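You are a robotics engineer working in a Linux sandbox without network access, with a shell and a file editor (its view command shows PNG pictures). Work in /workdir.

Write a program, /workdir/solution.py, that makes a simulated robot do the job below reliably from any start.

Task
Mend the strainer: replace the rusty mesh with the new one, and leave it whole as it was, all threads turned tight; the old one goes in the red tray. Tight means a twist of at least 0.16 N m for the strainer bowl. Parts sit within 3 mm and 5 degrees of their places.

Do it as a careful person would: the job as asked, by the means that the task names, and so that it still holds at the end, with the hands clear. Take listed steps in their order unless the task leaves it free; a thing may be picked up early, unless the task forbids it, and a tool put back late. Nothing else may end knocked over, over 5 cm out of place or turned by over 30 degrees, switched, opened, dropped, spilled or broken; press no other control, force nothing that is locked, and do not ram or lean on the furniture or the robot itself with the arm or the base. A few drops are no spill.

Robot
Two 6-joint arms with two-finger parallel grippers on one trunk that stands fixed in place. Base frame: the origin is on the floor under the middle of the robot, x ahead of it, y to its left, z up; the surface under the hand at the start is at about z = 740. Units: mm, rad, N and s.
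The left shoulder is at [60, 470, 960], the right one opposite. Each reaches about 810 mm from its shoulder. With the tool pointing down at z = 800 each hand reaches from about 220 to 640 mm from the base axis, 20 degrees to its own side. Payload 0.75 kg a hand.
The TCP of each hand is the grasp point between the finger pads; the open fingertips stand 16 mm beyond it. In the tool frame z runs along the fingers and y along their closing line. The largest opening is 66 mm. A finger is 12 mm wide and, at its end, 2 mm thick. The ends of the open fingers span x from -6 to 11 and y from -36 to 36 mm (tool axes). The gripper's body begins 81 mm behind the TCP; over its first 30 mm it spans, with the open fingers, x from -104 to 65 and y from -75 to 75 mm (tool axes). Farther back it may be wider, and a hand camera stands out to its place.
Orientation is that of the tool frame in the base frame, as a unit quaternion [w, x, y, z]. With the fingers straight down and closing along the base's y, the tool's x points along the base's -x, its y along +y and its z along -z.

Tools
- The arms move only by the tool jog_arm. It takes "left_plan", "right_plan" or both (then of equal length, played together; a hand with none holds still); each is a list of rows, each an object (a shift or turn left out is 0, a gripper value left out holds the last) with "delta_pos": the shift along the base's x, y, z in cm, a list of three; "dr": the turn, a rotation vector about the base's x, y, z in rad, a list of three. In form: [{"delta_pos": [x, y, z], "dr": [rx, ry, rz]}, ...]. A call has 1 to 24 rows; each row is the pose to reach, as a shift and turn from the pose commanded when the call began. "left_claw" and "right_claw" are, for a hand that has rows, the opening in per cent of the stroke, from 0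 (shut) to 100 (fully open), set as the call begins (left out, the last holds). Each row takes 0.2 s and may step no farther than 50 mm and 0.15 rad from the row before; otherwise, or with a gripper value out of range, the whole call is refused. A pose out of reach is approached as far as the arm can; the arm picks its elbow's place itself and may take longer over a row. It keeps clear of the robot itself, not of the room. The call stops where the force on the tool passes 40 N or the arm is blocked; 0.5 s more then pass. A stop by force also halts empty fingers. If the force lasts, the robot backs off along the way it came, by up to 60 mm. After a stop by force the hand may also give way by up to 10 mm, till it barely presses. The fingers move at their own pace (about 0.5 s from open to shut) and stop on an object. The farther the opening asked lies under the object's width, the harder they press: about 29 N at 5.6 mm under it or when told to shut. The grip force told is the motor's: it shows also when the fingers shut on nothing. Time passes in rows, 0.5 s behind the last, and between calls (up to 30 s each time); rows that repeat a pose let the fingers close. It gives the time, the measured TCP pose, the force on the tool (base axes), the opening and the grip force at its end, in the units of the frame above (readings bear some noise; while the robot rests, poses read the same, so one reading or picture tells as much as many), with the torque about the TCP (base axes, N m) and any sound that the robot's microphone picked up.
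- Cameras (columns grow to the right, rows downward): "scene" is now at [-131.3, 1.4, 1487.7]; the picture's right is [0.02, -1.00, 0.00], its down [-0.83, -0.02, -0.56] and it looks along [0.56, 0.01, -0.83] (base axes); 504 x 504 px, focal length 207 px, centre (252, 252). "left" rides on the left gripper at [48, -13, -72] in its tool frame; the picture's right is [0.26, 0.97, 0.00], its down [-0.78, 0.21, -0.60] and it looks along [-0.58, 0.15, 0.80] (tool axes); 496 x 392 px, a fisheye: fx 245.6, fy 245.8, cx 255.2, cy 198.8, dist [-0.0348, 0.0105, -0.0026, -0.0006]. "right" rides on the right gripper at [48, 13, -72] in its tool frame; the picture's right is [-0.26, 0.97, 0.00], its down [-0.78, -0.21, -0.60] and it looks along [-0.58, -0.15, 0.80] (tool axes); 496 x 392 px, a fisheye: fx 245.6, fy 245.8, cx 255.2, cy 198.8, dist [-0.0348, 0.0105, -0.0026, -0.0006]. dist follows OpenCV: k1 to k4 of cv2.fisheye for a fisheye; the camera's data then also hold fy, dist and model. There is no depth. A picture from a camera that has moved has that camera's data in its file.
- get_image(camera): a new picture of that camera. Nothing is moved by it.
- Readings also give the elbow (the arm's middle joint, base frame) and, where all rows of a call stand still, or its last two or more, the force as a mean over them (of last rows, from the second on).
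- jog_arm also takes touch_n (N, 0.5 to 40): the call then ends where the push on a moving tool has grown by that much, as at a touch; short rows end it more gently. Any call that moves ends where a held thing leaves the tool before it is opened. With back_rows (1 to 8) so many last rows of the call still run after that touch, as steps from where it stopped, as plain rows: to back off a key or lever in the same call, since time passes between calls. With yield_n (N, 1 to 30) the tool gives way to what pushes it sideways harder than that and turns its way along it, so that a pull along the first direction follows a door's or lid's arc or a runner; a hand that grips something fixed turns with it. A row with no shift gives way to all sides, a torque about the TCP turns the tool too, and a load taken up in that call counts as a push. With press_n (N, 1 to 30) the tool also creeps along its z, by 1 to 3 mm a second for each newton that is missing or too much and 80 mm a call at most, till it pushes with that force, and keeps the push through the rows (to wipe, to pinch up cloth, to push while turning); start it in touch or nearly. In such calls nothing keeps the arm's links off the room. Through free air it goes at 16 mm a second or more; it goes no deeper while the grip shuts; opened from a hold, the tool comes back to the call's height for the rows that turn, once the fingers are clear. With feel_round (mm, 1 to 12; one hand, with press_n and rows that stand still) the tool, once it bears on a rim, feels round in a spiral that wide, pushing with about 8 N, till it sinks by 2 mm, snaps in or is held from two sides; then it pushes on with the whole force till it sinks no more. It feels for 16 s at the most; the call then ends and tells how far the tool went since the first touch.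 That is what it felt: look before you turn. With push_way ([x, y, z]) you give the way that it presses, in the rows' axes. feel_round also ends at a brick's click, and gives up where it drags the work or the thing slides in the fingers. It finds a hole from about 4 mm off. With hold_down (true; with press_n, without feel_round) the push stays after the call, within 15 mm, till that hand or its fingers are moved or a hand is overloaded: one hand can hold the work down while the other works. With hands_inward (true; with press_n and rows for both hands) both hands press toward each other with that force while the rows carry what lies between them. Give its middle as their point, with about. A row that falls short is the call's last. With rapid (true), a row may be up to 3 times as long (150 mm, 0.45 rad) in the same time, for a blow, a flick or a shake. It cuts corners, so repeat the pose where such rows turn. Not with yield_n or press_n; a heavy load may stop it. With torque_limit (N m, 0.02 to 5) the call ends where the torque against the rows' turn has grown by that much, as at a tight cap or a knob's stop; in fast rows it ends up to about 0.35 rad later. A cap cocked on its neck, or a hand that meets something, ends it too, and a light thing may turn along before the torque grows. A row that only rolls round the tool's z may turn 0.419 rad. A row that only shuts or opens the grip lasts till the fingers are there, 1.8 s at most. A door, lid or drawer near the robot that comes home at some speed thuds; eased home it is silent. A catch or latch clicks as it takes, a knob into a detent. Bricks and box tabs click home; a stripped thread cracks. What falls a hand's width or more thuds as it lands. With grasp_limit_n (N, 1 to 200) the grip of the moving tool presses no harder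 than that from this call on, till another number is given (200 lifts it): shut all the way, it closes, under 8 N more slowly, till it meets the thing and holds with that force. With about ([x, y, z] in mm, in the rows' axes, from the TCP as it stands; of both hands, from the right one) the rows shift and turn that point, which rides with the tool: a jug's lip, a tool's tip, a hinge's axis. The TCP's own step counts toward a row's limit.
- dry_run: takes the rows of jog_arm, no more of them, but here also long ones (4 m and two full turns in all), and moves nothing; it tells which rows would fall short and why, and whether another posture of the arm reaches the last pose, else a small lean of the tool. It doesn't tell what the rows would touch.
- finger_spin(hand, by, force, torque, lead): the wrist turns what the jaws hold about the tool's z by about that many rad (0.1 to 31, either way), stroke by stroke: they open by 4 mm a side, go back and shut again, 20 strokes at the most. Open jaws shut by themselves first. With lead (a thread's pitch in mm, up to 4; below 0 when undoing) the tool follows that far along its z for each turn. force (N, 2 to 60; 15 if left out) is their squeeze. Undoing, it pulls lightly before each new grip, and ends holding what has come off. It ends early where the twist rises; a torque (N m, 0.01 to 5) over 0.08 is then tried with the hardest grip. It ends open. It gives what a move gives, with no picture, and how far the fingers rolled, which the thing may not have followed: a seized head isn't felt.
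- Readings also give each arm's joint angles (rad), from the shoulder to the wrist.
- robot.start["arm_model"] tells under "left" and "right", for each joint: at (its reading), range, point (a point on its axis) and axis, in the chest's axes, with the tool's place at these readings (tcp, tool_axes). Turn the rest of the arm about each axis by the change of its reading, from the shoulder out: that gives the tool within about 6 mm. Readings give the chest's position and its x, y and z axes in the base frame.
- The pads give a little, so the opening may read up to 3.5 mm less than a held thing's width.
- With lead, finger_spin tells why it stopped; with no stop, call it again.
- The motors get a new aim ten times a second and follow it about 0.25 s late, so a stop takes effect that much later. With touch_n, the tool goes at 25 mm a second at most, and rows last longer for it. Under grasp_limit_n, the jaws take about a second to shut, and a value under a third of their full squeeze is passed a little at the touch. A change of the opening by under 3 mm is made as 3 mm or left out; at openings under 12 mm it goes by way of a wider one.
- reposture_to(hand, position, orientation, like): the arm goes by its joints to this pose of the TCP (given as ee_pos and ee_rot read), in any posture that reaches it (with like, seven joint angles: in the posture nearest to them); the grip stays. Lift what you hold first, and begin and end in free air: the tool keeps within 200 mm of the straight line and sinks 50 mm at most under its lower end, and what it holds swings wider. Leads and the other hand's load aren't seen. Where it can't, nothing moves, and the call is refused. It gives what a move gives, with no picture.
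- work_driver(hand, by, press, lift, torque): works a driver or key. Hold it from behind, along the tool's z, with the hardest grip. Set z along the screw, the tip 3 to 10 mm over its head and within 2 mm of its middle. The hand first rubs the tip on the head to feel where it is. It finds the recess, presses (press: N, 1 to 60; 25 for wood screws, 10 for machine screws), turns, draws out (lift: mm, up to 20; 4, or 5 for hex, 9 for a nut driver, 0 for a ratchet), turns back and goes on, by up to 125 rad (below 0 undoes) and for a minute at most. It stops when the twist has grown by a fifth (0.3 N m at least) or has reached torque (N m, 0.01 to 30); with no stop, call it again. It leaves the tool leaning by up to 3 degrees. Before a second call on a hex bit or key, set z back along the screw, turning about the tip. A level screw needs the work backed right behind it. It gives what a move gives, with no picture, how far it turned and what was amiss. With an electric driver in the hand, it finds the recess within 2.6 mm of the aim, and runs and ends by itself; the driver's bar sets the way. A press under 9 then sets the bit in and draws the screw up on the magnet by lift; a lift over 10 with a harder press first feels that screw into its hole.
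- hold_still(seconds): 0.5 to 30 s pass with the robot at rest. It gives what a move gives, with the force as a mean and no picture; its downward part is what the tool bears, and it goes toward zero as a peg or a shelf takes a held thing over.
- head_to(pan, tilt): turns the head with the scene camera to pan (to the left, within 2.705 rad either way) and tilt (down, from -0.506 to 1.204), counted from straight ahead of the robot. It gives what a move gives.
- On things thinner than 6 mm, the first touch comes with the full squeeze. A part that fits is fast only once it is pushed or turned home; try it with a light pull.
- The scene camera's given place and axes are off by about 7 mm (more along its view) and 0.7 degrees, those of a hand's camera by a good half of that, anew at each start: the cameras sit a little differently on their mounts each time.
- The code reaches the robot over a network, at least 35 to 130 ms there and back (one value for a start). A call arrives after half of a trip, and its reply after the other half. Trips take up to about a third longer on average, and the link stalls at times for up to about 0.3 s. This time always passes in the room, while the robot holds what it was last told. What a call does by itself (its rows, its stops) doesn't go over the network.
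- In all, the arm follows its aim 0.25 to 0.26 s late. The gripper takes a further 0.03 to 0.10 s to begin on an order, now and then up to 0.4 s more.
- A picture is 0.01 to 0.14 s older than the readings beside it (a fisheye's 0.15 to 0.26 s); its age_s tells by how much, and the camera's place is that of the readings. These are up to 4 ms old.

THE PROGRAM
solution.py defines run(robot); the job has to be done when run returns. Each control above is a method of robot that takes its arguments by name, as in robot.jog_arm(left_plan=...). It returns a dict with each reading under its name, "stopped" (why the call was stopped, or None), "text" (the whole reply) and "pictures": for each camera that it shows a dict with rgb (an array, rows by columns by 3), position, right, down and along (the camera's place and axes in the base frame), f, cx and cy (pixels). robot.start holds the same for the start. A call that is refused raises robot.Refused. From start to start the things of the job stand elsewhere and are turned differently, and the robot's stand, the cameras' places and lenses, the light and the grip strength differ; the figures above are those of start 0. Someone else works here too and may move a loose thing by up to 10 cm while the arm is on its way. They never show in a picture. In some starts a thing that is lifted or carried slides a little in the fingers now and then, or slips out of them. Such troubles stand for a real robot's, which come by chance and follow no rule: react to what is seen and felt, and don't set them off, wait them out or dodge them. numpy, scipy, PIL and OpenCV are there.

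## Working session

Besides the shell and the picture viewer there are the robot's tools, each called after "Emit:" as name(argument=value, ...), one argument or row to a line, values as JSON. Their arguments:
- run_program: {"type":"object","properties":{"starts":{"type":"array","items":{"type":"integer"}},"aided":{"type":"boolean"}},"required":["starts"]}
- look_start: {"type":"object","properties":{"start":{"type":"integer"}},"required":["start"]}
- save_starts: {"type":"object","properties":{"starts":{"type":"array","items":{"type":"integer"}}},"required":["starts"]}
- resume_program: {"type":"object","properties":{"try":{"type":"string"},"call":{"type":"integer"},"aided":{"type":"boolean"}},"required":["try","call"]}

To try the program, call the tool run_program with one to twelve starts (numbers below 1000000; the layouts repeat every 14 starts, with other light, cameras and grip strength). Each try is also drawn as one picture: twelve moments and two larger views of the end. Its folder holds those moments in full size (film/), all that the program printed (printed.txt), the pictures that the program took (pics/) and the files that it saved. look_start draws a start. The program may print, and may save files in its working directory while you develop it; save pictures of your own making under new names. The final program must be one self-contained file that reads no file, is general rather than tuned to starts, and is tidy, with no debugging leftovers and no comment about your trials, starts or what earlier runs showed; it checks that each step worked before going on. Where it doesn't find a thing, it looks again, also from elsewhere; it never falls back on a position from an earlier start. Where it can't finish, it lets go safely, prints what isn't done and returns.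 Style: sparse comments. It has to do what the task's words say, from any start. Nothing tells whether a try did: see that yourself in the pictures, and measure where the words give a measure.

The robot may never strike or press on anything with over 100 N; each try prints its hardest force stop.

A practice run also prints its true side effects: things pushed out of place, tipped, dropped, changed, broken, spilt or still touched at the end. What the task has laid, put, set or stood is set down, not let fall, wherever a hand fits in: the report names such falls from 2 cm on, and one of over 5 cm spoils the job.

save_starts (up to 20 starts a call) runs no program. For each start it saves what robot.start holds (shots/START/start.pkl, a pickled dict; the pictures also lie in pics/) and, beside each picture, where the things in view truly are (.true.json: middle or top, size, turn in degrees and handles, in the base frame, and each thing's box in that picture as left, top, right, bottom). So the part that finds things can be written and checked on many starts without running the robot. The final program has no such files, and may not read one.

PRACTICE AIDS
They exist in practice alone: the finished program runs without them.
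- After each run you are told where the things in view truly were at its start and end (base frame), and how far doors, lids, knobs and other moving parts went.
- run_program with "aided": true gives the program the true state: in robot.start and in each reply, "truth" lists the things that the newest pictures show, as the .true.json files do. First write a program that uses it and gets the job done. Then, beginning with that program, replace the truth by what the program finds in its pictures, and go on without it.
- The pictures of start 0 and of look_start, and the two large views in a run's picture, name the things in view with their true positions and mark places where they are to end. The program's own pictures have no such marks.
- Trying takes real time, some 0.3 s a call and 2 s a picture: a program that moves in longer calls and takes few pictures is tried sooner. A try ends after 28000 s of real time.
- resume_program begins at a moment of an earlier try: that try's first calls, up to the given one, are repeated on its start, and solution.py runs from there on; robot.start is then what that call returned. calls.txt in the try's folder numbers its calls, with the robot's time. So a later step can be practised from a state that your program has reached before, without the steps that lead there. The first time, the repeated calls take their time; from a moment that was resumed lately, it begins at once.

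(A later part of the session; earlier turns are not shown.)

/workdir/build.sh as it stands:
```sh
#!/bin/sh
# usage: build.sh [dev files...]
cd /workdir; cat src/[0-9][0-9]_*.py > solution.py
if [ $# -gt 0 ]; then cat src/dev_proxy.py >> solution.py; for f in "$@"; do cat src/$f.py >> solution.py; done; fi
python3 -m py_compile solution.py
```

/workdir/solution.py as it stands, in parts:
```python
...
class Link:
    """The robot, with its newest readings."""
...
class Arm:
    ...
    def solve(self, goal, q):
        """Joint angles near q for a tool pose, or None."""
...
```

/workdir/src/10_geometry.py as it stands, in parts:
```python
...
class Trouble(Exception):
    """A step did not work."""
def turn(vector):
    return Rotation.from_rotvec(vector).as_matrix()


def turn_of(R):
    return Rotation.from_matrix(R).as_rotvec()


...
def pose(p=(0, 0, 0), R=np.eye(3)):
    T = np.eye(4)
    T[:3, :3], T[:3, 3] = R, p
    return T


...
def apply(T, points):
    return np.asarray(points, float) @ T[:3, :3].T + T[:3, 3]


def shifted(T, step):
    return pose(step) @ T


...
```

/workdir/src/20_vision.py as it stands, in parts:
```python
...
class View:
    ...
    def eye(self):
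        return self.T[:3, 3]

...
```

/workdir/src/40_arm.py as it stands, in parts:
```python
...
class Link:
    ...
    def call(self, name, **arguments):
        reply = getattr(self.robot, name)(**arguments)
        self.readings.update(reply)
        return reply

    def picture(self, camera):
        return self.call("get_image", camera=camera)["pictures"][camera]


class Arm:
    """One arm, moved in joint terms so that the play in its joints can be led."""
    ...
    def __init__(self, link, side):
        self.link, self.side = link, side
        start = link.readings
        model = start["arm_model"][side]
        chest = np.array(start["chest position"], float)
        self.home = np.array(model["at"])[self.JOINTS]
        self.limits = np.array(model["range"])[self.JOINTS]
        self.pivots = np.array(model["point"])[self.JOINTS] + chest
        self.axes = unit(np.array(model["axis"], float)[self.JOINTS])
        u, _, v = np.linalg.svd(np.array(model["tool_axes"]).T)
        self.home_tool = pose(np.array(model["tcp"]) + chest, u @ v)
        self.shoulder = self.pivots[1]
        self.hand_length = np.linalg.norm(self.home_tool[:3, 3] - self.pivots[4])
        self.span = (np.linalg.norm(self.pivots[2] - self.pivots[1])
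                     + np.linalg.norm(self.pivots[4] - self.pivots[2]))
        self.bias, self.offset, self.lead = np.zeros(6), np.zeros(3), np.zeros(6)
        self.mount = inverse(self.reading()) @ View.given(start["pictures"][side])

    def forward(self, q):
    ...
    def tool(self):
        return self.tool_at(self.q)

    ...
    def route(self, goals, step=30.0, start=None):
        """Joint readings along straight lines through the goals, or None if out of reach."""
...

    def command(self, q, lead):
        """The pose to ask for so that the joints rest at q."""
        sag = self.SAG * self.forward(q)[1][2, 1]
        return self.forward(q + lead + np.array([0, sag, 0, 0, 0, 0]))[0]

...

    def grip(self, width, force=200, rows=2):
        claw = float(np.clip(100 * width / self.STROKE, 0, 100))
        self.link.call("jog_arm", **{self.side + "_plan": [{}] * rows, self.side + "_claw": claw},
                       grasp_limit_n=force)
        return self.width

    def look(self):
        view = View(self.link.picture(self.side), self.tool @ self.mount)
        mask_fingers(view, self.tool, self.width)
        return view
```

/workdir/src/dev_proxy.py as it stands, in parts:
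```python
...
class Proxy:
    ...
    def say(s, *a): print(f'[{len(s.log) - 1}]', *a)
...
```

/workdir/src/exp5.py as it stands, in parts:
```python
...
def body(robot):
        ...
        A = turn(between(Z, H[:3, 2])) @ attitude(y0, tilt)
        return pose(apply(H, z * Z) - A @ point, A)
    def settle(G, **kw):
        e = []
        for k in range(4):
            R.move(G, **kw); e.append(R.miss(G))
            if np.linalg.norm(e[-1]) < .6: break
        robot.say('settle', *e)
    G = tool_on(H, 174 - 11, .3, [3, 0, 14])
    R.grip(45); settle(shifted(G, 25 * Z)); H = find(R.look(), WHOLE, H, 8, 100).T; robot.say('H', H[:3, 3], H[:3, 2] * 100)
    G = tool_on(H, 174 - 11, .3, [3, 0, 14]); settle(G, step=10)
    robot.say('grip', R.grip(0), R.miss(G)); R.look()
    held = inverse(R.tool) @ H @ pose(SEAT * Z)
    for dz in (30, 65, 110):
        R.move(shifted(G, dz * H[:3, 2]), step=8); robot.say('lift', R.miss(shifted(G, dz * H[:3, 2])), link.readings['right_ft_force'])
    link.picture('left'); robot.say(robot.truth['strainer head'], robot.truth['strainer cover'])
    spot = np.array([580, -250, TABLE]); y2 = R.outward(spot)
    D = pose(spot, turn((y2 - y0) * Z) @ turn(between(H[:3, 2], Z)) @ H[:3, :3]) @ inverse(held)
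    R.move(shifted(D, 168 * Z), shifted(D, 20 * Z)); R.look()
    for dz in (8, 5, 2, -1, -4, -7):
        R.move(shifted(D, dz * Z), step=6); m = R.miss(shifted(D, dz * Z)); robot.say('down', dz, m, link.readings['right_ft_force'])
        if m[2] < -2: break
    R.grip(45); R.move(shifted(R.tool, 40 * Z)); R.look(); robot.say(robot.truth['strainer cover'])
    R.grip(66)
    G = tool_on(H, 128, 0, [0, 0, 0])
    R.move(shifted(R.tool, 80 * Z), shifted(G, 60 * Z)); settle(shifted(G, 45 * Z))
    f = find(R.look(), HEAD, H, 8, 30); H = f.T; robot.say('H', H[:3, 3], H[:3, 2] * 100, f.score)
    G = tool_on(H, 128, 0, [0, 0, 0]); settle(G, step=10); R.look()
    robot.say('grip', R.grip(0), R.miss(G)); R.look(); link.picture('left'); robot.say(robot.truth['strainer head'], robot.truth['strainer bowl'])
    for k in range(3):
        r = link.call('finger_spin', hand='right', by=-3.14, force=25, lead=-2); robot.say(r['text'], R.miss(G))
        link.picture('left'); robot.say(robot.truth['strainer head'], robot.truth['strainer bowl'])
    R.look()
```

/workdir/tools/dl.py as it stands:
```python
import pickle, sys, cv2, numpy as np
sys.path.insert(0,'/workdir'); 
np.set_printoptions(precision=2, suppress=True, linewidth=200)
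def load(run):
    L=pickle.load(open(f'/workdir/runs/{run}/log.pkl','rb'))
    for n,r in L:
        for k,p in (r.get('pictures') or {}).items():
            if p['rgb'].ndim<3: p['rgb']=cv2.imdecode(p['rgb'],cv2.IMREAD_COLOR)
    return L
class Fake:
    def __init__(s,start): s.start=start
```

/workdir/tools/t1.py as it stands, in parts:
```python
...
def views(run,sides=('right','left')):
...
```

View /tmp/m.png

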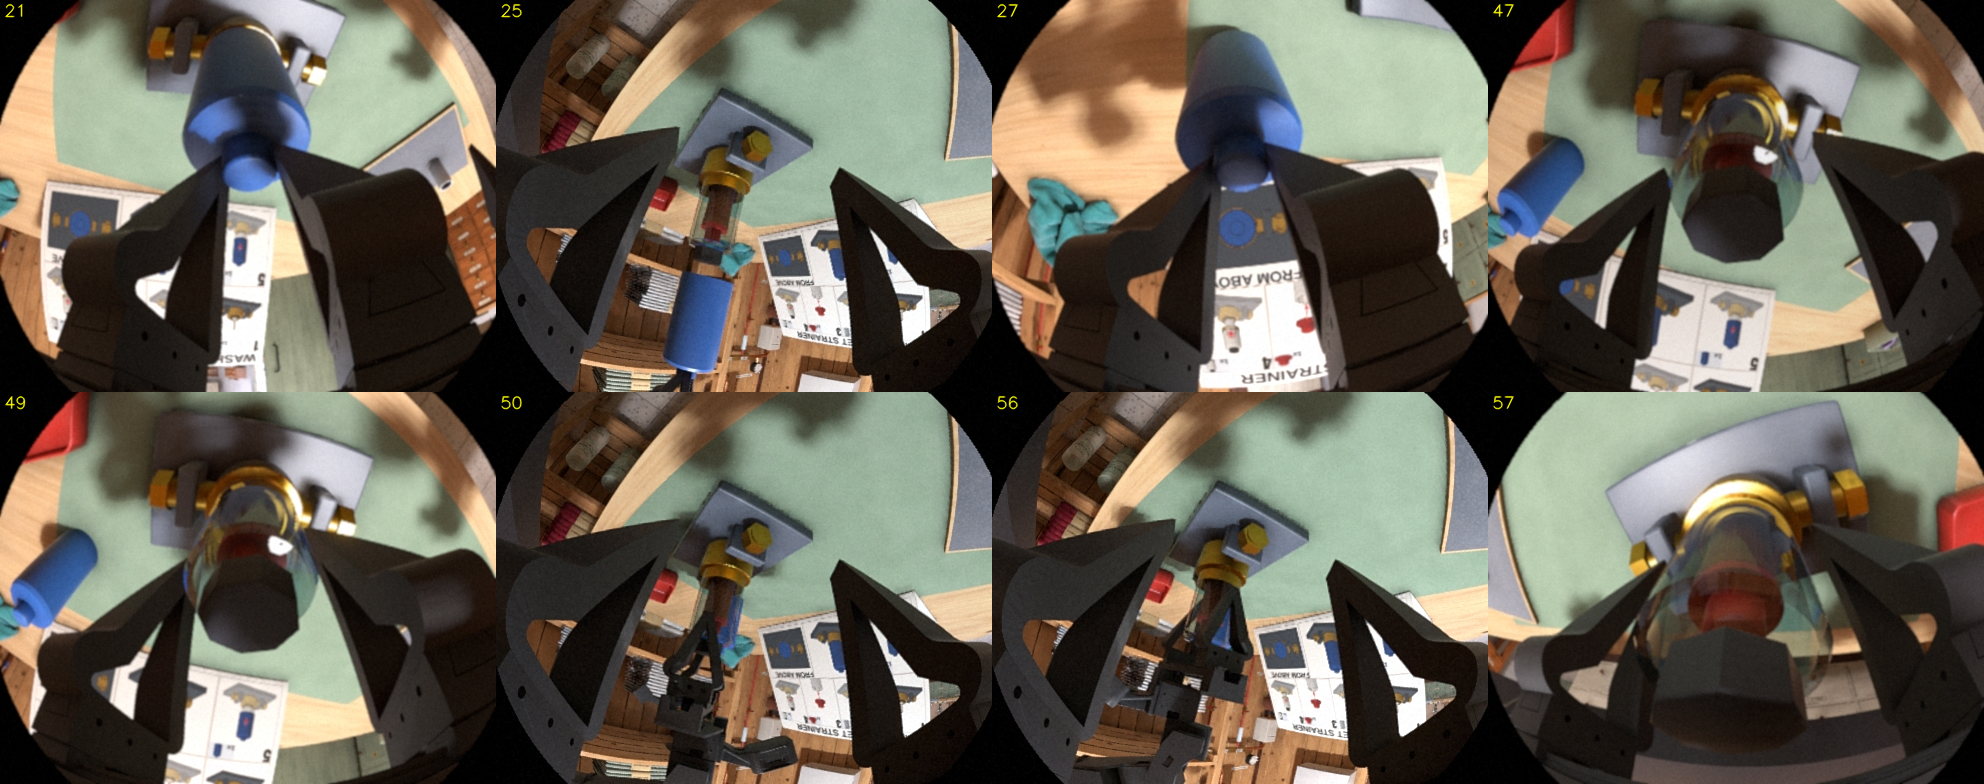

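```bash
cd /workdir
python3 - <<'EOF'
s=open('/workdir/src/40_arm.py').read()
a=s.index('    def command(self, q, lead):'); b=s.index('    def grip(self')
new='''    def hung(self, q):
        """The aim at which the joints hang at q, amid their play."""
        return q + self.trim + np.array([0, self.SAG * self.forward(q)[1][2, 1], 0, 0, 0, 0])

    def send(self, aims, **options):
        """Command a series of joint aims; returns why the call was stopped, if it was."""
        rows = [self.forward(self.aim)[0]]
        for T in (self.forward(aim)[0] for aim in aims):
            last = rows[-1]
            shift, twist = T[:3, 3] - last[:3, 3], turn_of(T[:3, :3] @ last[:3, :3].T)
            rolls = np.linalg.norm(shift) < 1e-3 and np.linalg.norm(np.cross(twist, T[:3, 2])) < 1e-4
            n = max(1, math.ceil(np.linalg.norm(shift) / 48),
                    math.ceil(np.linalg.norm(twist) / (0.41 if rolls else 0.14)))
            rows += [pose(last[:3, 3] + shift * k / n, turn(twist * k / n) @ last[:3, :3]) for k in range(1, n + 1)]
        for first in range(0, len(rows) - 1, 24):
            base = rows[first]
            plan = [{"delta_pos": ((T[:3, 3] - base[:3, 3]) / 10).tolist(),
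                     "dr": turn_of(T[:3, :3] @ base[:3, :3].T).tolist()} for T in rows[first + 1:first + 25]]
            reply = self.link.call("jog_arm", **{self.side + "_plan": plan}, **options)
            if reply["stopped"]:
                self.aim = self.hung(self.q)
                return reply["stopped"]
        self.aim = aims[-1]
        return None

    def follow(self, path, free=True, rest=2, **options):
        """Run through joint readings, each joint led by its play in the way it has to go.

        After a move in free air, what is missed is taken into the trim.
        """
        q = self.q
        moving = np.abs(np.array(path) - q).max(0) > 7e-4
        path = [np.where(moving, goal, q) for goal in path]
        last = path[-1] - (path[-2] if len(path) > 1 else q)
        if rest and np.abs(last).max() > 0.02:
            path[-1:] = [path[-1] - 0.35 * last, path[-1] - 0.08 * last, path[-1]]
        lead, aims = self.aim - self.hung(q), []
        for goal in path:
            way = np.clip((goal - q) / 3e-4, -1, 1)
            new = np.clip(lead + np.abs(way) * (np.sign(way) * self.PLAY - lead), -self.PLAY, self.PLAY)
            if not aims and np.abs(new - lead).max() > 0.006:
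                aims.append(self.hung(q) + new)
            q, lead = goal, new
            aims.append(self.hung(q) + lead)
        stopped = self.send(aims + aims[-1:] * rest, **options)
        if free and rest and not stopped:
            self.trim += np.clip(q - self.q, -0.01, 0.01)
        return stopped

    def move(self, *goals, step=30.0, **options):
        path = self.route(goals, step)
        if path is None:
            raise Trouble(f"the {self.side} arm cannot reach {np.round(goals[-1][:3, 3])}")
        return self.follow(path, **options)

    def miss(self, goal, point=(0, 0, 0)):
        return apply(goal, point) - apply(self.tool, point)

    def relax(self):
        """Aim at where the joints are, so that they push neither way."""
        self.send([self.hung(self.q)])

    def roll(self, by, pace=0.4, **options):
        n = math.ceil(abs(by) / pace)
        return self.send([self.aim + np.eye(6)[5] * by * k / n for k in range(1, n + 1)], **options)

'''
s=s[:a]+new+s[b:]
s=s.replace("self.bias, self.offset, self.lead = np.zeros(6), np.zeros(3), np.zeros(6)\n","self.bias, self.offset, self.trim = np.zeros(6), np.zeros(3), np.zeros(6)\n        self.aim = self.hung(self.q)\n")
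open('/workdir/src/40_arm.py','w').write(s)
s=open('/workdir/src/exp5.py').read()
s=s.replace("174 - 11, .3, [3, 0, 14]","58 + 106, .3, [3, 0, 16]")
s=s.replace("R.move(shifted(D, dz * Z), step=6)","R.move(shifted(D, dz * Z), step=6, free=dz > 4)")
s=s.replace("R.move(shifted(G, dz * H[:3, 2]), step=8)","R.move(shifted(G, dz * H[:3, 2]), step=8, free=False)")
a=s.index("    for k in range(3):\n        r = link.call('finger_spin'")
s=s[:a]+'''    def state(tag):
        link.picture('left'); h, b = robot.truth['strainer head'], robot.truth['strainer bowl']; r = link.readings
        robot.say(tag, 'miss', R.miss(G), 'q6 %.3f lag %.3f' % (R.q[5], R.aim[5] - R.q[5]), r['right_ft_force'], r['right_moment'], r['right_grip_width'], 'head', h['centre'], h['yaw'], 'bowl', b['centre'], b['yaw'], b['tilt'], r['stopped'], [v for k, v in r.items() if 'sound' in k])
    R.grip(60); R.relax(); R.roll(2.6 - R.q[5]); state('wound'); R.grip(0); state('gripped')
    for k in range(4): R.roll(-.08); state('roll')
    for k in range(3):
        for j in range(3 if k == 0 else 4): R.roll(-1.3 - .3 * (k == 0)); state('roll')
        p = R.tool; R.move(shifted(p, 5 * Z), free=False); state('pull'); 
        if R.tool[2, 3] - p[2, 3] > 3.5: break
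        R.relax(); R.grip(60); R.roll(2.6 - R.q[5]); R.grip(0); state('gripped')
    R.look()
'''
open('/workdir/src/exp5.py','w').write(s)
EOF
./build.sh exp5
```

```text
(no output)
```

Emit:
run_program(
  starts=[0],
  aided=true,
)

```text
start 0: the program ran to its end; ended at 163 s after 109 calls; force stops 0; side effects: wf bowl is still touched; picture: runs/009_start0/film.png
truly, at the start (base frame, mm): strainer head middle [438.0, -96.0, 799.0], turned -75.0 degrees; new mesh middle [422.0, 277.0, 774.0], turned 112.0 degrees; strainer cover middle [438.0, -96.0, 856.0], turned -75.0 degrees; scrap top [426.0, -339.0, 744.0], turned -69.0 degrees; strainer board middle [460.0, 268.0, 744.0], turned -100.0 degrees; red tray middle [426.0, -339.0, 755.0], turned -69.0 degrees
truly, at the end (base frame, mm): strainer head middle [433.0, -99.0, 799.0], turned -77.0 degrees; new mesh middle [422.0, 277.0, 774.0], turned 112.0 degrees; mesh keeper middle [433.0, -99.0, 859.0], turned -77.0 degrees; strainer bowl middle [433.0, -99.0, 850.0], turned 95.0 degrees; strainer cover middle [580.0, -249.0, 798.0], turned -96.0 degrees; rusty mesh middle [434.0, -99.0, 824.0], turned -77.0 degrees; scrap top [426.0, -339.0, 744.0], turned -69.0 degrees; red tray middle [426.0, -339.0, 755.0], turned -69.0 degrees; strainer board middle [460.0, 268.0, 744.0], turned -100.0 degrees; leaflet middle [798.0, -93.0, 873.0], turned -78.0 degrees
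] [0.83, -0.06, -0.02] 48.2 head [437.0, -96.0, 799.0] -74.0 bowl [437.0, -96.0, 846.0] -139.0 0 None []
[70] pull miss [ 1.   1.1 -0.9] q6 -2.518 lag -0.001 [-5.9, -7.1, -13.4] [0.6, -0.19, -0.04] 48.2 head [435.0, -97.0, 799.0] -75.0 bowl [435.0, -97.0, 846.0] -139.0 0 None []
[76] gripped miss [-0.5  1.4 -3.3] q6 2.595 lag 0.000 [6.0, 4.7, 3.5] [-0.23, 0.41, 0.01] 48.2 head [435.0, -97.0, 799.0] -75.0 bowl [435.0, -97.0, 846.0] -138.0 0 None []
[78] roll miss [-1.   1.2 -3.7] q6 1.308 lag -0.013 [4.1, 3.6, 4.4] [0.33, 0.15, -0.09] 48.2 head [435.0, -97.0, 799.0] -75.0 bowl [436.0, -97.0, 847.0] -64.0 0 None []
[80] roll miss [-0.8  1.  -3.8] q6 0.010 lag -0.014 [3.5, 1.4, 2.6] [0.45, 0.55, -0.05] 48.2 head [435.0, -97.0, 799.0] -75.0 bowl [435.0, -97.0, 847.0] 10.0 0 None []
[82] roll miss [-0.5  1.  -3.9] q6 -1.292 lag -0.012 [4.0, 2.8, 5.9] [0.15, 0.38, -0.07] 48.2 head [435.0, -97.0, 799.0] -75.0 bowl [435.0, -97.0, 848.0] 84.0 0 None []
[84] roll miss [-0.3  1.2 -4.1] q6 -2.589 lag -0.015 [4.6, 2.8, 3.6] [0.51, 0.36, -0.1] 48.2 head [435.0, -97.0, 799.0] -75.0 bowl [435.0, -97.0, 848.0] 159.0 0 None []
[86] pull miss [ 0.7  1.8 -3.9] q6 -2.593 lag -0.003 [-6.5, -5.2, -12.6] [0.5, -0.19, 0.0] 48.2 head [435.0, -98.0, 800.0] -75.0 bowl [435.0, -98.0, 848.0] 159.0 0 None []
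[92] gripped miss [ 0.2  2.3 -4.2] q6 2.592 lag 0.003 [2.1, 3.8, 0.1] [-0.23, 0.23, 0.06] 48.4 head [435.0, -98.0, 799.0] -75.0 bowl [435.0, -98.0, 848.0] 159.0 0 None []
[94] roll miss [-0.2  2.3 -4.4] q6 1.306 lag -0.010 [6.5, 6.4, 4.4] [-0.35, 0.5, -0.07] 48.6 head [435.0, -98.0, 799.0] -75.0 bowl [435.0, -98.0, 848.0] -128.0 0 None []
[96] roll miss [-0.3  2.  -4.7] q6 0.002 lag -0.006 [3.8, 3.9, 4.0] [0.3, 0.04, -0.04] 48.4 head [435.0, -98.0, 799.0] -75.0 bowl [435.0, -98.0, 849.0] -54.0 0 None []
[98] roll miss [ 0.   1.8 -4.9] q6 -1.293 lag -0.011 [-3.5, -3.1, 0.3] [0.1, 0.55, -0.11] 48.4 head [435.0, -98.0, 799.0] -75.0 bowl [435.0, -98.0, 849.0] 20.0 0 None []
[100] roll miss [ 0.   1.6 -5.2] q6 -2.599 lag -0.005 [5.2, 4.2, 6.0] [0.32, 0.06, -0.06] 48.4 head [435.0, -98.0, 799.0] -75.0 bowl [435.0, -98.0, 850.0] 95.0 0 None []
[102] pull miss [ 1.8  3.2 -5.4] q6 -2.604 lag -0.001 [-10.4, -10.3, -14.1] [0.57, -0.19, -0.03] 48.4 head [433.0, -99.0, 799.0] -77.0 bowl [433.0, -99.0, 850.0] 95.0 0 None []
[108] gripped miss [ 1.7  4.6 -4.8] q6 2.592 lag 0.003 [-11.5, -11.2, 0.1] [0.25, -0.22, 0.04] 49.0 head [433.0, -99.0, 799.0] -77.0 bowl [433.0, -99.0, 850.0] 95.0 0 None []
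```

```bash
cd /workdir && cut -c1-250 runs/009_start0/printed.txt | head -42
```

```text
[2] miss [0.4 0.7 1.2]
[4] miss [ 1.1 -0.5 -0.9]
[6] miss [-1.5  0.8  0.2]
[8] miss [ 1.1 -0.1  1.2]
[9] [ 440.3 -103.1  731.8] 0.71
[9] [ 434.  -100.   734.1] 0.71
[9] [ 443. -110.  737.] 0.72
[9] [ 440.7 -105.4  733.6] 0.71
[9] cal 1.756168385304308 [  0.   20.4   0.7  12.9 -45.5   1.1] [-0.   0.  13.1]
[9] H [446.9 -92.7 739.9] [ -1.3   0.1 100. ]
[14] settle [ 0.2 -0.1 -1.5] [-0.8  0.4 -0.5] [ 0.3 -1.1  0.2] [-0.1  0.8  2.2]
[15] H [444.1 -93.8 739.7] [ -0.    0.6 100. ]
[19] settle [ 0.2 -0.9 -2.7] [-1.3  0.9 -1.4] [-0.4  0.2  0.5] [-0.3  0.   0.6]
[20] grip 20.4 [-0.5 -0.3 -0.9]
[22] lift [ 1.4 -0.1  5.4] [1.7, 1.6, -7.5]
[23] lift [ 0.9 -0.6  2.3] [9.0, 10.4, -0.2]
[24] lift [ 1.  -1.4  3.9] [1.6, 2.0, -6.3]
[25] {'name': 'strainer head', 'centre': [437.0, -96.0, 799.0], 'size': [170.0, 120.0, 119.0], 'yaw': -74.0, 'tilt': 0, 'foot_top_z': [740.0, 859.0]} {'name': 'strainer cover', 'centre': [435.0, -95.0, 961.0], 'size': [58.0, 58.0, 116.0], 'yaw': -75.
[28] down 8 [-0.7  0.5 -0.2] [0.7, 0.3, 4.0]
[29] down 5 [ 2.2 -1.9  0.6] [0.2, 0.5, 3.1]
[30] down 2 [ 0.  -0.8  0. ] [-11.1, -4.3, -0.2]
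[31] down -1 [-0.6 -1.1 -1.6] [-11.4, -4.4, 2.0]
[32] down -4 [-2.1 -1.6 -4.6] [3.8, 1.4, 7.7]
[35] {'name': 'strainer cover', 'centre': [580.0, -249.0, 798.0], 'size': [58.0, 58.0, 116.0], 'yaw': -96.0, 'tilt': 0, 'foot_top_z': [740.0, 856.0]}
[41] settle [-1.2  0.2 -1.3] [0.4 0.4 3.7] [0.4 0.2 1.4] [ 0.6 -0.1  0.2]
[42] H [442.6 -93.7 741. ] [ -2.   -0.1 100. ] 0.6100515612652869
[44] settle [-0.7 -0.2 -3.6] [-0.2 -0.  -0.2]
[46] grip 48.8 [-0.8  0.7  0.1]
[48] {'name': 'strainer head', 'centre': [437.0, -96.0, 799.0], 'size': [170.0, 120.0, 119.0], 'yaw': -74.0, 'tilt': 0, 'foot_top_z': [740.0, 859.0]} {'name': 'strainer bowl', 'centre': [437.0, -96.0, 845.0], 'size': [50.0, 50.0, 93.0], 'yaw': -74.0,
[52] wound miss [-0.1  1.3 -0.4] q6 2.589 lag 0.006 [-7.5, -7.3, -0.7] [0.09, -0.14, 0.0] 59.6 head [437.0, -96.0, 799.0] -74.0 bowl [437.0, -96.0, 845.0] -74.0 0 None []
[54] gripped miss [-0.8  1.6 -0.7] q6 2.594 lag 0.001 [-6.5, -6.4, 0.3] [-0.22, 0.37, 0.02] 48.6 head [437.0, -96.0, 800.0] -74.0 bowl [436.0, -96.0, 845.0] -74.0 0 None []
[56] roll miss [-0.9  1.6 -0.7] q6 2.555 lag -0.040 [-3.2, -3.6, -0.4] [-0.22, 0.24, -0.32] 48.6 head [437.0, -96.0, 799.0] -74.0 bowl [437.0, -96.0, 845.0] -72.0 0 None []
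[58] roll miss [-1.2  1.6 -0.6] q6 2.471 lag -0.036 [2.6, 2.9, 0.0] [-0.15, 0.23, -0.32] 48.6 head [437.0, -96.0, 799.0] -74.0 bowl [437.0, -96.0, 845.0] -67.0 0 None []
[60] roll miss [-1.4  1.6 -0.6] q6 2.383 lag -0.029 [3.0, 2.1, 0.8] [-0.08, 0.18, -0.25] 48.6 head [437.0, -96.0, 799.0] -74.0 bowl [437.0, -96.0, 845.0] -62.0 0 None []
[62] roll miss [-1.5  1.6 -0.6] q6 2.303 lag -0.028 [-6.1, -8.0, 0.1] [0.42, -0.08, -0.22] 48.6 head [437.0, -96.0, 799.0] -74.0 bowl [437.0, -96.0, 845.0] -57.0 0 None []
[64] roll miss [-3.2 -0.2 -1. ] q6 0.690 lag -0.015 [9.6, 8.3, 4.8] [0.44, 0.49, -0.1] 48.4 head [437.0, -96.0, 799.0] -74.0 bowl [437.0, -96.0, 845.0] 36.0 0 None []
[66] roll miss [-1.1 -1.6 -1.1] q6 -0.914 lag -0.011 [2.9, 2.5, 2.0] [-0.01, 0.73, -0.07] 48.6 head [437.0, -96.0, 799.0] -74.0 bowl [436.0, -96.0, 846.0] 128.0 0 None []
[68] roll miss [ 0.1 -0.2 -0.7] q6 -2.512 lag -0.013 [-2.2, -1.4, 0.3] [0.83, -0.06, -0.02] 48.2 head [437.0, -96.0, 799.0] -74.0 bowl [437.0, -96.0, 846.0] -139.0 0 None []
[70] pull miss [ 1.   1.1 -0.9] q6 -2.518 lag -0.001 [-5.9, -7.1, -13.4] [0.6, -0.19, -0.04] 48.2 head [435.0, -97.0, 799.0] -75.0 bowl [435.0, -97.0, 846.0] -139.0 0 None []
[76] gripped miss [-0.5  1.4 -3.3] q6 2.595 lag 0.000 [6.0, 4.7, 3.5] [-0.23, 0.41, 0.01] 48.2 head [435.0, -97.0, 799.0] -75.0 bowl [435.0, -97.0, 846.0] -138.0 0 None []
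[78] roll miss [-1.   1.2 -3.7] q6 1.308 lag -0.013 [4.1, 3.6, 4.4] [0.33, 0.15, -0.09] 48.2 head [435.0, -97.0, 799.0] -75.0 bowl [436.0, -97.0, 847.0] -64.0 0 None []
[80] roll miss [-0.8  1.  -3.8] q6 0.010 lag -0.014 [3.5, 1.4, 2.6] [0.45, 0.55, -0.05] 48.2 head [435.0, -97.0, 799.0] -75.0 bowl [435.0, -97.0, 847.0] 10.0 0 None []
```

```bash
cd /workdir
cat > tools/srv.py <<'EOF'
import sys; sys.path.insert(0,'/workdir/tools')
from dl import *
from solution import *
np.set_printoptions(precision=1,formatter={'float':'{:6.1f}'.format})
def trace(run,side='right'):
  L=load(run); link=Link(Fake(L[0][1])); A=Arm(link,side); cmd=A.forward(A.aim)[0]; qc=A.aim; out=[]
  for i,(n,r) in enumerate(L):
    if n!='jog_arm': continue
    kw=r['_call'][1]; q0=A.q; link.readings.update(r)
    if side+'_plan' not in kw: continue
    row=kw[side+'_plan'][-1]
    cmd=pose(cmd[:3,3]+10*np.array(row.get('delta_pos',[0,0,0])),turn(row.get('dr',[0,0,0]))@cmd[:3,:3]); q1=qc; qc=A.solve(cmd,A.q)
    out.append((i,len(kw[side+'_plan']),(qc-q1)*1e3,(A.q-q0)*1e3,(qc-A.hung(A.q))*1e3,A.q))
  return out
if __name__=='__main__':
  for i,n,dc,dq,lead,q in trace(sys.argv[1]):
    if int(sys.argv[2])<=i<=int(sys.argv[3]): print('%3d %2d'%(i,n),'dcmd',np.clip(dc,-99,99)[:5],'dq',np.clip(dq,-99,99)[:5],'lead',lead[:5])
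EOF
python3 tools/srv.py 009_start0 2 46
```

```text
  2 13 dcmd [  99.0   99.0   99.0    3.5  -99.0] dq [  99.0   99.0   99.0    4.7  -99.0] lead [   3.4   10.7    3.4    1.6   -1.1]
  4 15 dcmd [ -99.0   99.0  -99.0   99.0   99.0] dq [ -99.0   99.0  -99.0   99.0   99.0] lead [  -4.8   13.3  -11.0    5.0    2.8]
  6 24 dcmd [  99.0    2.2   -0.1  -99.0   -2.0] dq [  99.0    4.8   -4.2  -99.0    1.0] lead [   5.4   10.8   -6.8   -5.5   -0.2]
  8 15 dcmd [ -99.0  -99.0   99.0   99.0  -99.0] dq [ -99.0  -99.0   99.0   99.0  -99.0] lead [  -3.1  -11.0    1.3    5.8   -1.3]
 10  2 dcmd [  -0.0   -0.0    0.0    0.0   -0.0] dq [   0.0    0.4   -0.7   -0.0    0.2] lead [  -3.1  -11.4    2.0    5.8   -1.5]
 11  7 dcmd [  -4.3   99.0  -99.0  -23.0   79.7] dq [  -5.4   99.0  -99.0  -13.0   71.9] lead [  -2.1   15.6  -14.4   -4.2    6.2]
 12  3 dcmd [   5.9    3.9   -2.1   -4.8    1.9] dq [   0.1    6.3   -8.4   -6.7    8.8] lead [   3.7   13.1   -8.1   -2.2   -0.6]
 13  4 dcmd [   1.0  -25.1   19.9    7.2  -12.4] dq [   1.7    0.2    2.3    5.3   -4.6] lead [   3.0  -12.2    9.4   -0.4   -8.4]
 14  3 dcmd [  -5.5   -2.7    4.0   -8.6   -2.2] dq [   0.4   -0.7    7.7  -10.7   -5.1] lead [  -2.9  -14.2    5.7    1.6   -5.5]
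 16  6 dcmd [  -2.7   52.3   28.6   18.6  -48.7] dq [  -2.7   24.0   30.3   18.1  -52.3] lead [  -2.9   14.1    3.9    2.2   -1.9]
 17  4 dcmd [  -0.0    5.8  -15.5   -9.8    9.3] dq [  -2.2    5.7   -6.8   -6.7    9.8] lead [  -0.7   14.2   -4.7   -0.9   -2.4]
 18  4 dcmd [   7.0   -0.0   18.6    7.3  -11.7] dq [   1.5    1.6    4.0    1.6   -5.8] lead [   4.9   12.6    9.9    4.8   -8.3]
 19  4 dcmd [   0.7  -24.1    1.0   -0.0   -0.0] dq [   0.6    0.4   -0.4   -0.6    0.1] lead [   5.0  -12.0   11.3    5.4   -8.4]
 20  2 dcmd [  -0.0    0.0   -0.0   -0.0    0.0] dq [  -1.7   -3.0    0.5    6.3   -1.6] lead [   6.7   -9.0   10.8   -0.9   -6.8]
 22  9 dcmd [   0.5  -31.8  -66.9   -3.9   89.7] dq [   3.8  -20.4  -51.3   -3.6   85.8] lead [   3.4  -20.4   -4.8   -1.3   -3.0]
 23  9 dcmd [  -4.5  -24.2  -79.6    0.1   99.0] dq [  -0.4  -28.1  -82.5    2.4   99.0] lead [  -0.6  -16.4   -1.9   -3.5   -4.6]
 24 10 dcmd [   0.8  -11.7  -99.0    0.1   99.0] dq [   0.4   -8.4  -99.0    3.1   99.0] lead [  -0.2  -19.7   -1.1   -6.5   -5.0]
 26 17 dcmd [ -99.0   99.0   99.0   14.9  -99.0] dq [ -99.0   99.0   99.0    4.3  -99.0] lead [   0.1    9.5   14.4    4.1  -13.9]
 28  5 dcmd [  -0.0   15.1   16.9   -6.3  -35.5] dq [  -0.9   15.0   16.6   -3.0  -37.2] lead [   1.0    9.5   14.7    0.9  -12.2]
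 29  3 dcmd [   5.5    4.3    3.4    7.2   -5.6] dq [   6.4    1.9    9.3   -1.7   -7.1] lead [   0.1   11.8    8.8    9.8  -10.7]
 30  4 dcmd [ -10.5    6.6  -16.4    3.7   -5.9] dq [  -6.2    5.8   -0.3   10.7  -11.0] lead [  -4.1   12.7   -7.3    2.8   -5.7]
 31  3 dcmd [  -0.0    4.4    2.5   -5.1   -7.2] dq [   0.0    3.3   -0.4   -0.1   -5.0] lead [  -4.2   13.9   -4.4   -2.3   -7.9]
 32  4 dcmd [   0.0    4.4   16.9    0.1   -7.3] dq [  -0.1   -0.4    2.9    0.2  -12.8] lead [  -4.1   18.7    9.6   -2.4   -2.3]
 33  2 dcmd [   0.0   -0.0    0.0   -0.0   -0.0] dq [  -0.0    0.9   -1.3   -0.4    0.6] lead [  -4.0   17.8   10.9   -1.9   -3.0]
 34  7 dcmd [  -0.0  -80.9  -64.3    5.5   98.8] dq [   0.3  -45.8  -47.3    1.7   99.0] lead [  -4.3  -17.3   -6.1    1.9   -3.2]
 36  2 dcmd [   0.0    0.0   -0.0   -0.0   -0.0] dq [  -0.1   -0.7    0.9    0.5    1.8] lead [  -4.2  -16.6   -7.0    1.4   -5.0]
 37 15 dcmd [  99.0   99.0  -99.0  -13.4   99.0] dq [  99.0   99.0  -99.0  -11.0   99.0] lead [   2.5    8.7   -1.1   -1.0   -1.7]
 38  6 dcmd [   2.7   12.5   52.3  -13.3  -47.1] dq [   1.9   15.7   28.7  -10.7  -33.5] lead [   3.4    5.4   22.5   -3.5  -15.3]
 39  4 dcmd [   0.8  -25.8   10.1    7.8   -8.0] dq [   1.1   -2.7   21.6    1.9  -19.7] lead [   3.1  -17.7   10.9    2.4   -3.7]
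 40  4 dcmd [  -0.0   -0.0  -23.5    0.7   15.5] dq [   0.0    0.8   -9.1    0.7   10.2] lead [   3.1  -18.5   -3.4    2.4    1.7]
 41  3 dcmd [   0.0   -1.3   -2.5   -0.0    1.5] dq [   0.5   -0.7   -2.7    0.0    3.4] lead [   2.5  -19.0   -3.2    2.4   -0.2]
 43 10 dcmd [   6.6   33.2   99.0  -14.3  -99.0] dq [   5.4    4.5   99.0   -7.6  -99.0] lead [   3.7    9.6   11.8   -4.3   -7.7]
 44  3 dcmd [   1.2    6.0    1.4   -1.5   -1.9] dq [   1.9    7.0   -1.1   -4.1    0.1] lead [   3.0    8.6   14.2   -1.7   -9.7]
 46  2 dcmd [   0.0    0.1   -0.2    0.0    0.1] dq [  -1.7    0.0    1.0   -0.1   -1.1] lead [   4.8    8.6   13.0   -1.7   -8.5]
```

```bash
cd /workdir && cat > tools/srv2.py <<'EOF'
import sys; sys.path.insert(0,'/workdir/tools')
from dl import *
from solution import *
from scipy.optimize import least_squares
def prep(run,last,side='right'):
  L=load(run); link=Link(Fake(L[0][1])); A=Arm(link,side); cmd=A.forward(A.aim)[0]; qc=A.aim; out=[]
  for i,(n,r) in enumerate(L[:last]):
    if n!='jog_arm': continue
    kw=r['_call'][1]; link.readings.update(r)
    if side+'_plan' not in kw: continue
    rows=[]
    for row in kw[side+'_plan']:
        T=pose(cmd[:3,3]+10*np.array(row.get('delta_pos',[0,0,0])),turn(row.get('dr',[0,0,0]))@cmd[:3,:3]); qc=A.solve(T,qc); rows.append((T,qc,A.forward(qc)[1]))
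    cmd=T; out.append((i,rows,A.q,A.forward(A.q)[1]))
  return A,out
D=[prep('009_start0',46),prep('008_start0',16),prep('006_start0',200) ]
D=D[:2]
skip={20,22,23,24,31,32,33}
def held(out,pt,rt):
    cur=None; res=[]
    for i,rows,q,J in out:
        seq=[]
        for T,qc,Jr in rows:
            if cur is None or np.linalg.norm(T[:3,3]-cur[0][:3,3])>pt or np.linalg.norm(turn_of(T[:3,:3]@cur[0][:3,:3].T))>rt: cur=(T,qc)
            seq.append(cur[1])
        res.append(seq)
    return res
def damped(out,lam,it,w):
    cur=None; res=[]; W=np.array([1,1,1,w,w,w])
    for i,rows,q,J in out:
        seq=[]
        for T,qc,Jr in rows:
            if cur is None: cur=qc; lastT=T
            if np.abs(T-lastT).max()>1e-6:
                Jw=Jr*W[:,None]; M=np.linalg.solve(Jw.T@Jw+lam**2*np.eye(6),Jw.T@Jw)
                for k in range(it): cur=cur+M@(qc-cur)
            lastT=T; seq.append(cur)
        res.append(seq)
    return res
def score(fn,show=False):
    S=[fn(out) for A,out in D]
    def f(x):
        R=[]
        for k,((A,out),seqs) in enumerate(zip(D,S)):
            q=out[0][2]; hw=x[:6]/1e3; o=np.r_[x[8+6*k:11+6*k],x[11+6*k:14+6*k]/1e3]
            for n,((i,rows,qm,J),seq) in enumerate(zip(out,seqs)):
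                c=np.linalg.solve(J,o)-np.r_[0,x[6]*J[2,1],x[7]*J[2,2],0,0,0]/5e5
                for s in seq: q=np.clip(q,s+c-hw,s+c+hw)
                if n>0 and i not in skip: R.append((q-qm)*1e3)
                q=qm
        return np.array(R)
    x=least_squares(lambda x:np.r_[f(x).ravel(),x[8:]*.02],np.r_[2.7,12.5,7.6,3,3.2,2,0,0,np.zeros(6*len(D))],diff_step=None,max_nfev=12).x
    if show: print(f(x))
    return np.sqrt((f(x)**2).mean(0)),x[:8]
for pt,rt in ((0,0),(1,.003),(1,.01),(1,.02),(2,.005),(2,.01),(2,.02),(3,.01),(3,.02),(4,.02),(5,.03)): print('hold',pt,rt,*score(lambda o:held(o,pt,rt)))
EOF
time python3 tools/srv2.py
```

```text
hold 0 0 [1.3 1.9 3.2 2.2 3.4 2.6] [ 2.7 13.6  8.6  2.7  3.7  1.6 11.6 18.6]
hold 1 0.003 [1.3 1.9 3.3 2.2 3.5 2.6] [ 2.7 13.6  8.5  2.7  3.6  1.6 12.1 18.1]
hold 1 0.01 [1.2 2.1 3.5 2.2 3.7 3.3] [ 2.1 13.3  8.   2.2  2.8 -4.  14.7 18.5]
hold 1 0.02 [1.2 2.1 3.5 2.2 3.7 3.3] [ 2.1 13.3  8.   2.2  2.8 -4.  14.7 18.5]
hold 2 0.005 [1.4 2.  3.6 2.4 3.8 2.6] [ 2.8 12.9  6.8  2.2  2.3  1.4 13.8 10.2]
hold 2 0.01 [1.2 2.  3.7 2.2 3.9 3.3] [ 2.2 12.5  6.4  1.8  1.8 -3.8 15.4 11.2]
hold 2 0.02 [1.2 2.  3.7 2.2 3.9 3.3] [ 2.2 12.5  6.4  1.8  1.8 -3.8 15.4 11.2]
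hold 3 0.01 [1.3 2.  3.6 2.3 3.8 3.6] [ 1.9 12.2  5.9  1.5  1.2 -3.5 14.3 14.5]
hold 3 0.02 [1.3 2.  3.6 2.3 3.8 3.6] [ 1.9 12.2  5.9  1.5  1.2 -3.5 14.3 14.5]
hold 4 0.02 [1.5 2.5 4.  3.  4.3 3.6] [ 1.6 11.7  5.1  0.9  0.8 -5.1 19.1  8.8]
hold 5 0.03 [1.7 2.6 4.5 3.3 4.6 3.1] [ 2.1 12.2  6.   1.3  1.4  0.6 16.8  9.5]
real	0m3.773s
user	0m3.584s
sys	0m0.143s
```

```bash
cd /workdir && python3 - <<'EOF'
s=open('tools/srv2.py').read()
s=s[:s.index('for pt,rt in')]
s+='''
def dtol(out,lam,w,pt,rt,sub=1,maxit=50):
    cur=None; res=[]; W=np.array([1,1,1,w,w,w])
    for i,rows,q,J in out:
        seq=[]
        for T,qc,Jr in rows:
            if cur is None: cur=qc; last=qc
            Jw=Jr*W[:,None]; M=np.linalg.solve(Jw.T@Jw+lam**2*np.eye(6),Jw.T@Jw)
            for s in range(1,sub+1):
                t=last+(qc-last)*s/sub
                for k in range(maxit):
                    e=Jr@(t-cur)
                    if np.linalg.norm(e[:3])<pt and np.linalg.norm(e[3:])<rt: break
                    cur=cur+M@(t-cur)
                seq.append(cur)
            last=qc
        res.append(seq)
    return res
if __name__=='__main__':
  best=[]
  for lam in (30,100,200):
    for w in (300,1000):
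      for pt,rt in ((1,.01),(2,.01),(3,.02),(.5,.003)):
        r,x=score(lambda o:dtol(o,lam,w,pt,rt)); print(lam,w,pt,rt,r,x)
  score(lambda o:held(o,0,0),True)
'''
open('tools/srv2.py','w').write(s)
EOF
time python3 tools/srv2.py
```

```text
30 300 1 0.01 [1.2 2.1 3.5 2.2 3.7 3.6] [ 2.1 13.3  7.4  2.   2.3 -3.2 15.1 18.8]
30 300 2 0.01 [1.3 2.1 3.7 2.2 3.9 3.6] [ 2.1 12.5  5.6  1.6  1.2 -2.9 15.8 10.9]
30 300 3 0.02 [1.3 2.2 3.8 2.3 3.8 3.8] [ 1.8 12.1  5.1  1.4  0.5 -2.7 14.7 14.5]
30 300 0.5 0.003 [1.3 1.8 3.2 2.2 3.3 2.6] [ 2.6 13.6  8.1  2.6  3.3  1.4 11.8 19. ]
30 1000 1 0.01 [1.2 2.1 3.5 2.2 3.7 3.4] [ 2.1 13.3  7.6  2.2  2.6 -3.7 14.9 18.7]
30 1000 2 0.01 [1.2 2.  3.7 2.2 3.9 3.4] [ 2.1 12.5  5.9  1.8  1.5 -3.4 15.7 11.1]
30 1000 3 0.02 [1.3 2.1 3.7 2.3 3.8 3.6] [ 1.8 12.1  5.4  1.5  0.9 -3.2 14.6 14.4]
30 1000 0.5 0.003 [1.3 1.8 3.2 2.2 3.4 2.6] [ 2.6 13.6  8.3  2.6  3.5  1.5 11.7 18.8]
100 300 1 0.01 [1.4 2.5 3.6 2.5 3.6 3.6] [ 2.  14.   3.8  1.4 -5.4  0.1 15.8 20.7]
100 300 2 0.01 [1.9 2.7 4.  2.6 4.3 2.4] [  2.4  14.1   2.4   1.4 -12.6  -3.6  24.6  23.5]
100 300 3 0.02 [3.  4.7 6.3 4.9 7.8 9.3] [ 2.4 12.3 -6.2  1.5 -0.8 -0.1 30.2 15.1]
100 300 0.5 0.003 [1.2 2.1 3.  2.3 3.  2.2] [ 2.2 14.   5.5  2.   1.2  0.4 13.8 19.6]
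100 1000 1 0.01 [1.2 2.1 3.4 2.2 3.4 2.7] [ 2.2 13.8  5.3  2.1  1.7  0.7 11.7 20.1]
100 1000 2 0.01 [1.6 2.5 3.8 2.5 3.7 4.5] [ 1.7 13.7  3.8  2.   0.5 -2.8 15.5 18.5]
100 1000 3 0.02 [1.8 3.2 4.9 2.5 4.9 4.7] [ 1.9 12.2  1.5  1.3 -0.  -3.2 21.7  5.9]
100 1000 0.5 0.003 [1.2 1.9 3.1 2.2 3.2 2.5] [ 2.4 13.7  6.8  2.6  2.7  1.3 12.6 18.8]
200 300 1 0.01 [1.7 2.9 3.2 3.  4.  3.4] [ 1.9 14.4  1.9  1.2 -8.5 -2.7 21.4 23.5]
200 300 2 0.01 [2.1 4.5 5.9 3.8 7.5 4.9] [  1.8  13.7   0.    0.9 -15.6  -0.1  32.   20.7]
200 300 3 0.02 [ 3.5  6.1  9.6  6.6 11.5 11.2] [  1.9  13.1  -0.1   1.3 -19.    2.6  36.9  21.3]
200 300 0.5 0.003 [1.3 2.3 3.  2.4 3.1 2.2] [ 2.3 14.2  4.7  2.   0.7  0.4 15.7 19.5]
200 1000 1 0.01 [1.3 2.6 3.5 2.3 3.5 3.8] [ 2.  14.   3.8  2.1  0.9  0.2 13.7 20.6]
200 1000 2 0.01 [1.8 3.3 4.1 2.5 4.  4.6] [ 1.8 13.5  0.1  1.8 -7.  -2.1 22.3 18.9]
200 1000 3 0.02 [2.2 3.8 5.7 2.9 5.5 4.9] [  1.8  12.9  -0.    1.8 -16.2  -0.8  30.5  19.8]
200 1000 0.5 0.003 [1.3 2.  3.1 2.2 3.2 2.5] [ 2.5 13.8  6.2  2.6  2.4  1.3 12.9 19.2]
[[-2.4  2.  -1.3  1.4  0.6 -3.8]
 [ 0.3 -0.9  3.3 -2.2 -2.3  1.7]
 [-1.8  4.4 -3.6  2.8  3.2 -3.4]
 [-1.8 -0.4  0.7  2.8 -0.2 -3.4]
 [-0.6  3.4 -4.1 -1.9  5.1  0.5]
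 [-0.1  1.   2.   0.  -1.7  2.1]
 [-0.9 -0.2  2.4 -3.4 -2.   1. ]
 [-1.4  0.7 -1.4  4.   0.9  1.4]
 [-1.5  2.2 -4.  -0.8  4.9  3.6]
 [ 0.8  2.3  4.5  1.4 -3.  -3.7]
 [ 1.   0.7  1.9  1.8 -1.5  1.2]
 [ 1.2 -0.4  3.3  2.4 -1.6  3. ]
 [ 3.9 -2.1  3.5 -1.3 -5.5  3.9]
 [ 0.9 -2.1  3.5  0.7 -3.6  3.5]
 [-1.4  0.3 -2.5  4.2 -2.  -3.2]
 [-0.3  1.2 -1.5 -2.9  3.  -2.3]
 [-0.5 -1.9  0.8 -1.7 -2.5  2.3]
 [-0.3 -1.2 -0.9 -0.5 -1.8  1. ]
 [-1.4 -0.8  0.8 -3.7  0.8  2.5]
 [-0.6 -3.9  6.7 -0.9 -5.1  3.1]
 [-0.9  0.  -4.6 -0.3  6.5 -0.7]
 [-0.  -0.8 -1.7 -0.3  4.4  0.4]
 [-0.5 -1.2 -1.7 -0.   2.5  1.4]
 [-0.3 -0.  -3.6 -1.7  2.4  1.3]
 [-1.  -1.1  1.1  1.  -0.1 -4.4]
 [ 1.9  0.4 -2.3 -0.6 -0.4 -0.6]
 [ 0.5 -5.   5.9  3.8 -5.3 -1. ]
 [ 1.4  0.2 -4.4 -0.8  5.5 -4. ]
 [ 0.1 -0.2  3.9 -0.7 -3.9  0.1]
 [ 1.5  1.7 -3.4 -4.   3.   2.5]
 [ 1.   0.7 -4.2  1.6  3.6 -0.5]
 [ 0.7 -1.8  2.9  0.7 -4.  -0.2]
 [ 2.3  0.5  3.  -2.4 -4.2  5.6]]
real	0m7.620s
user	0m7.155s
sys	0m0.076s
```

```bash
cd /workdir
cp src/exp5.py src/exp6.py && python3 - <<'EOF'
s=open('/workdir/src/exp6.py').read()
s=s.replace("WHOLE =","REPLAY = ('009_start0', 108)\nWHOLE =")
s=s.replace("    R.look()\n","",1) if False else s
a=s.rindex("    R.look()")
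s=s[:a]+'''    for k in range(3):
        for j in range(4): R.roll(-1.3); state('roll')
        R.relax(); R.grip(60); R.roll(2.6 - R.q[5]); R.grip(0); state('gripped')
    R.grip(60); R.relax(); R.roll(0 - R.q[5]); R.grip(0); state('gripped'); R.look()
'''
open('/workdir/src/exp6.py','w').write(s)
EOF
./build.sh exp6
```

```text
(no output)
```

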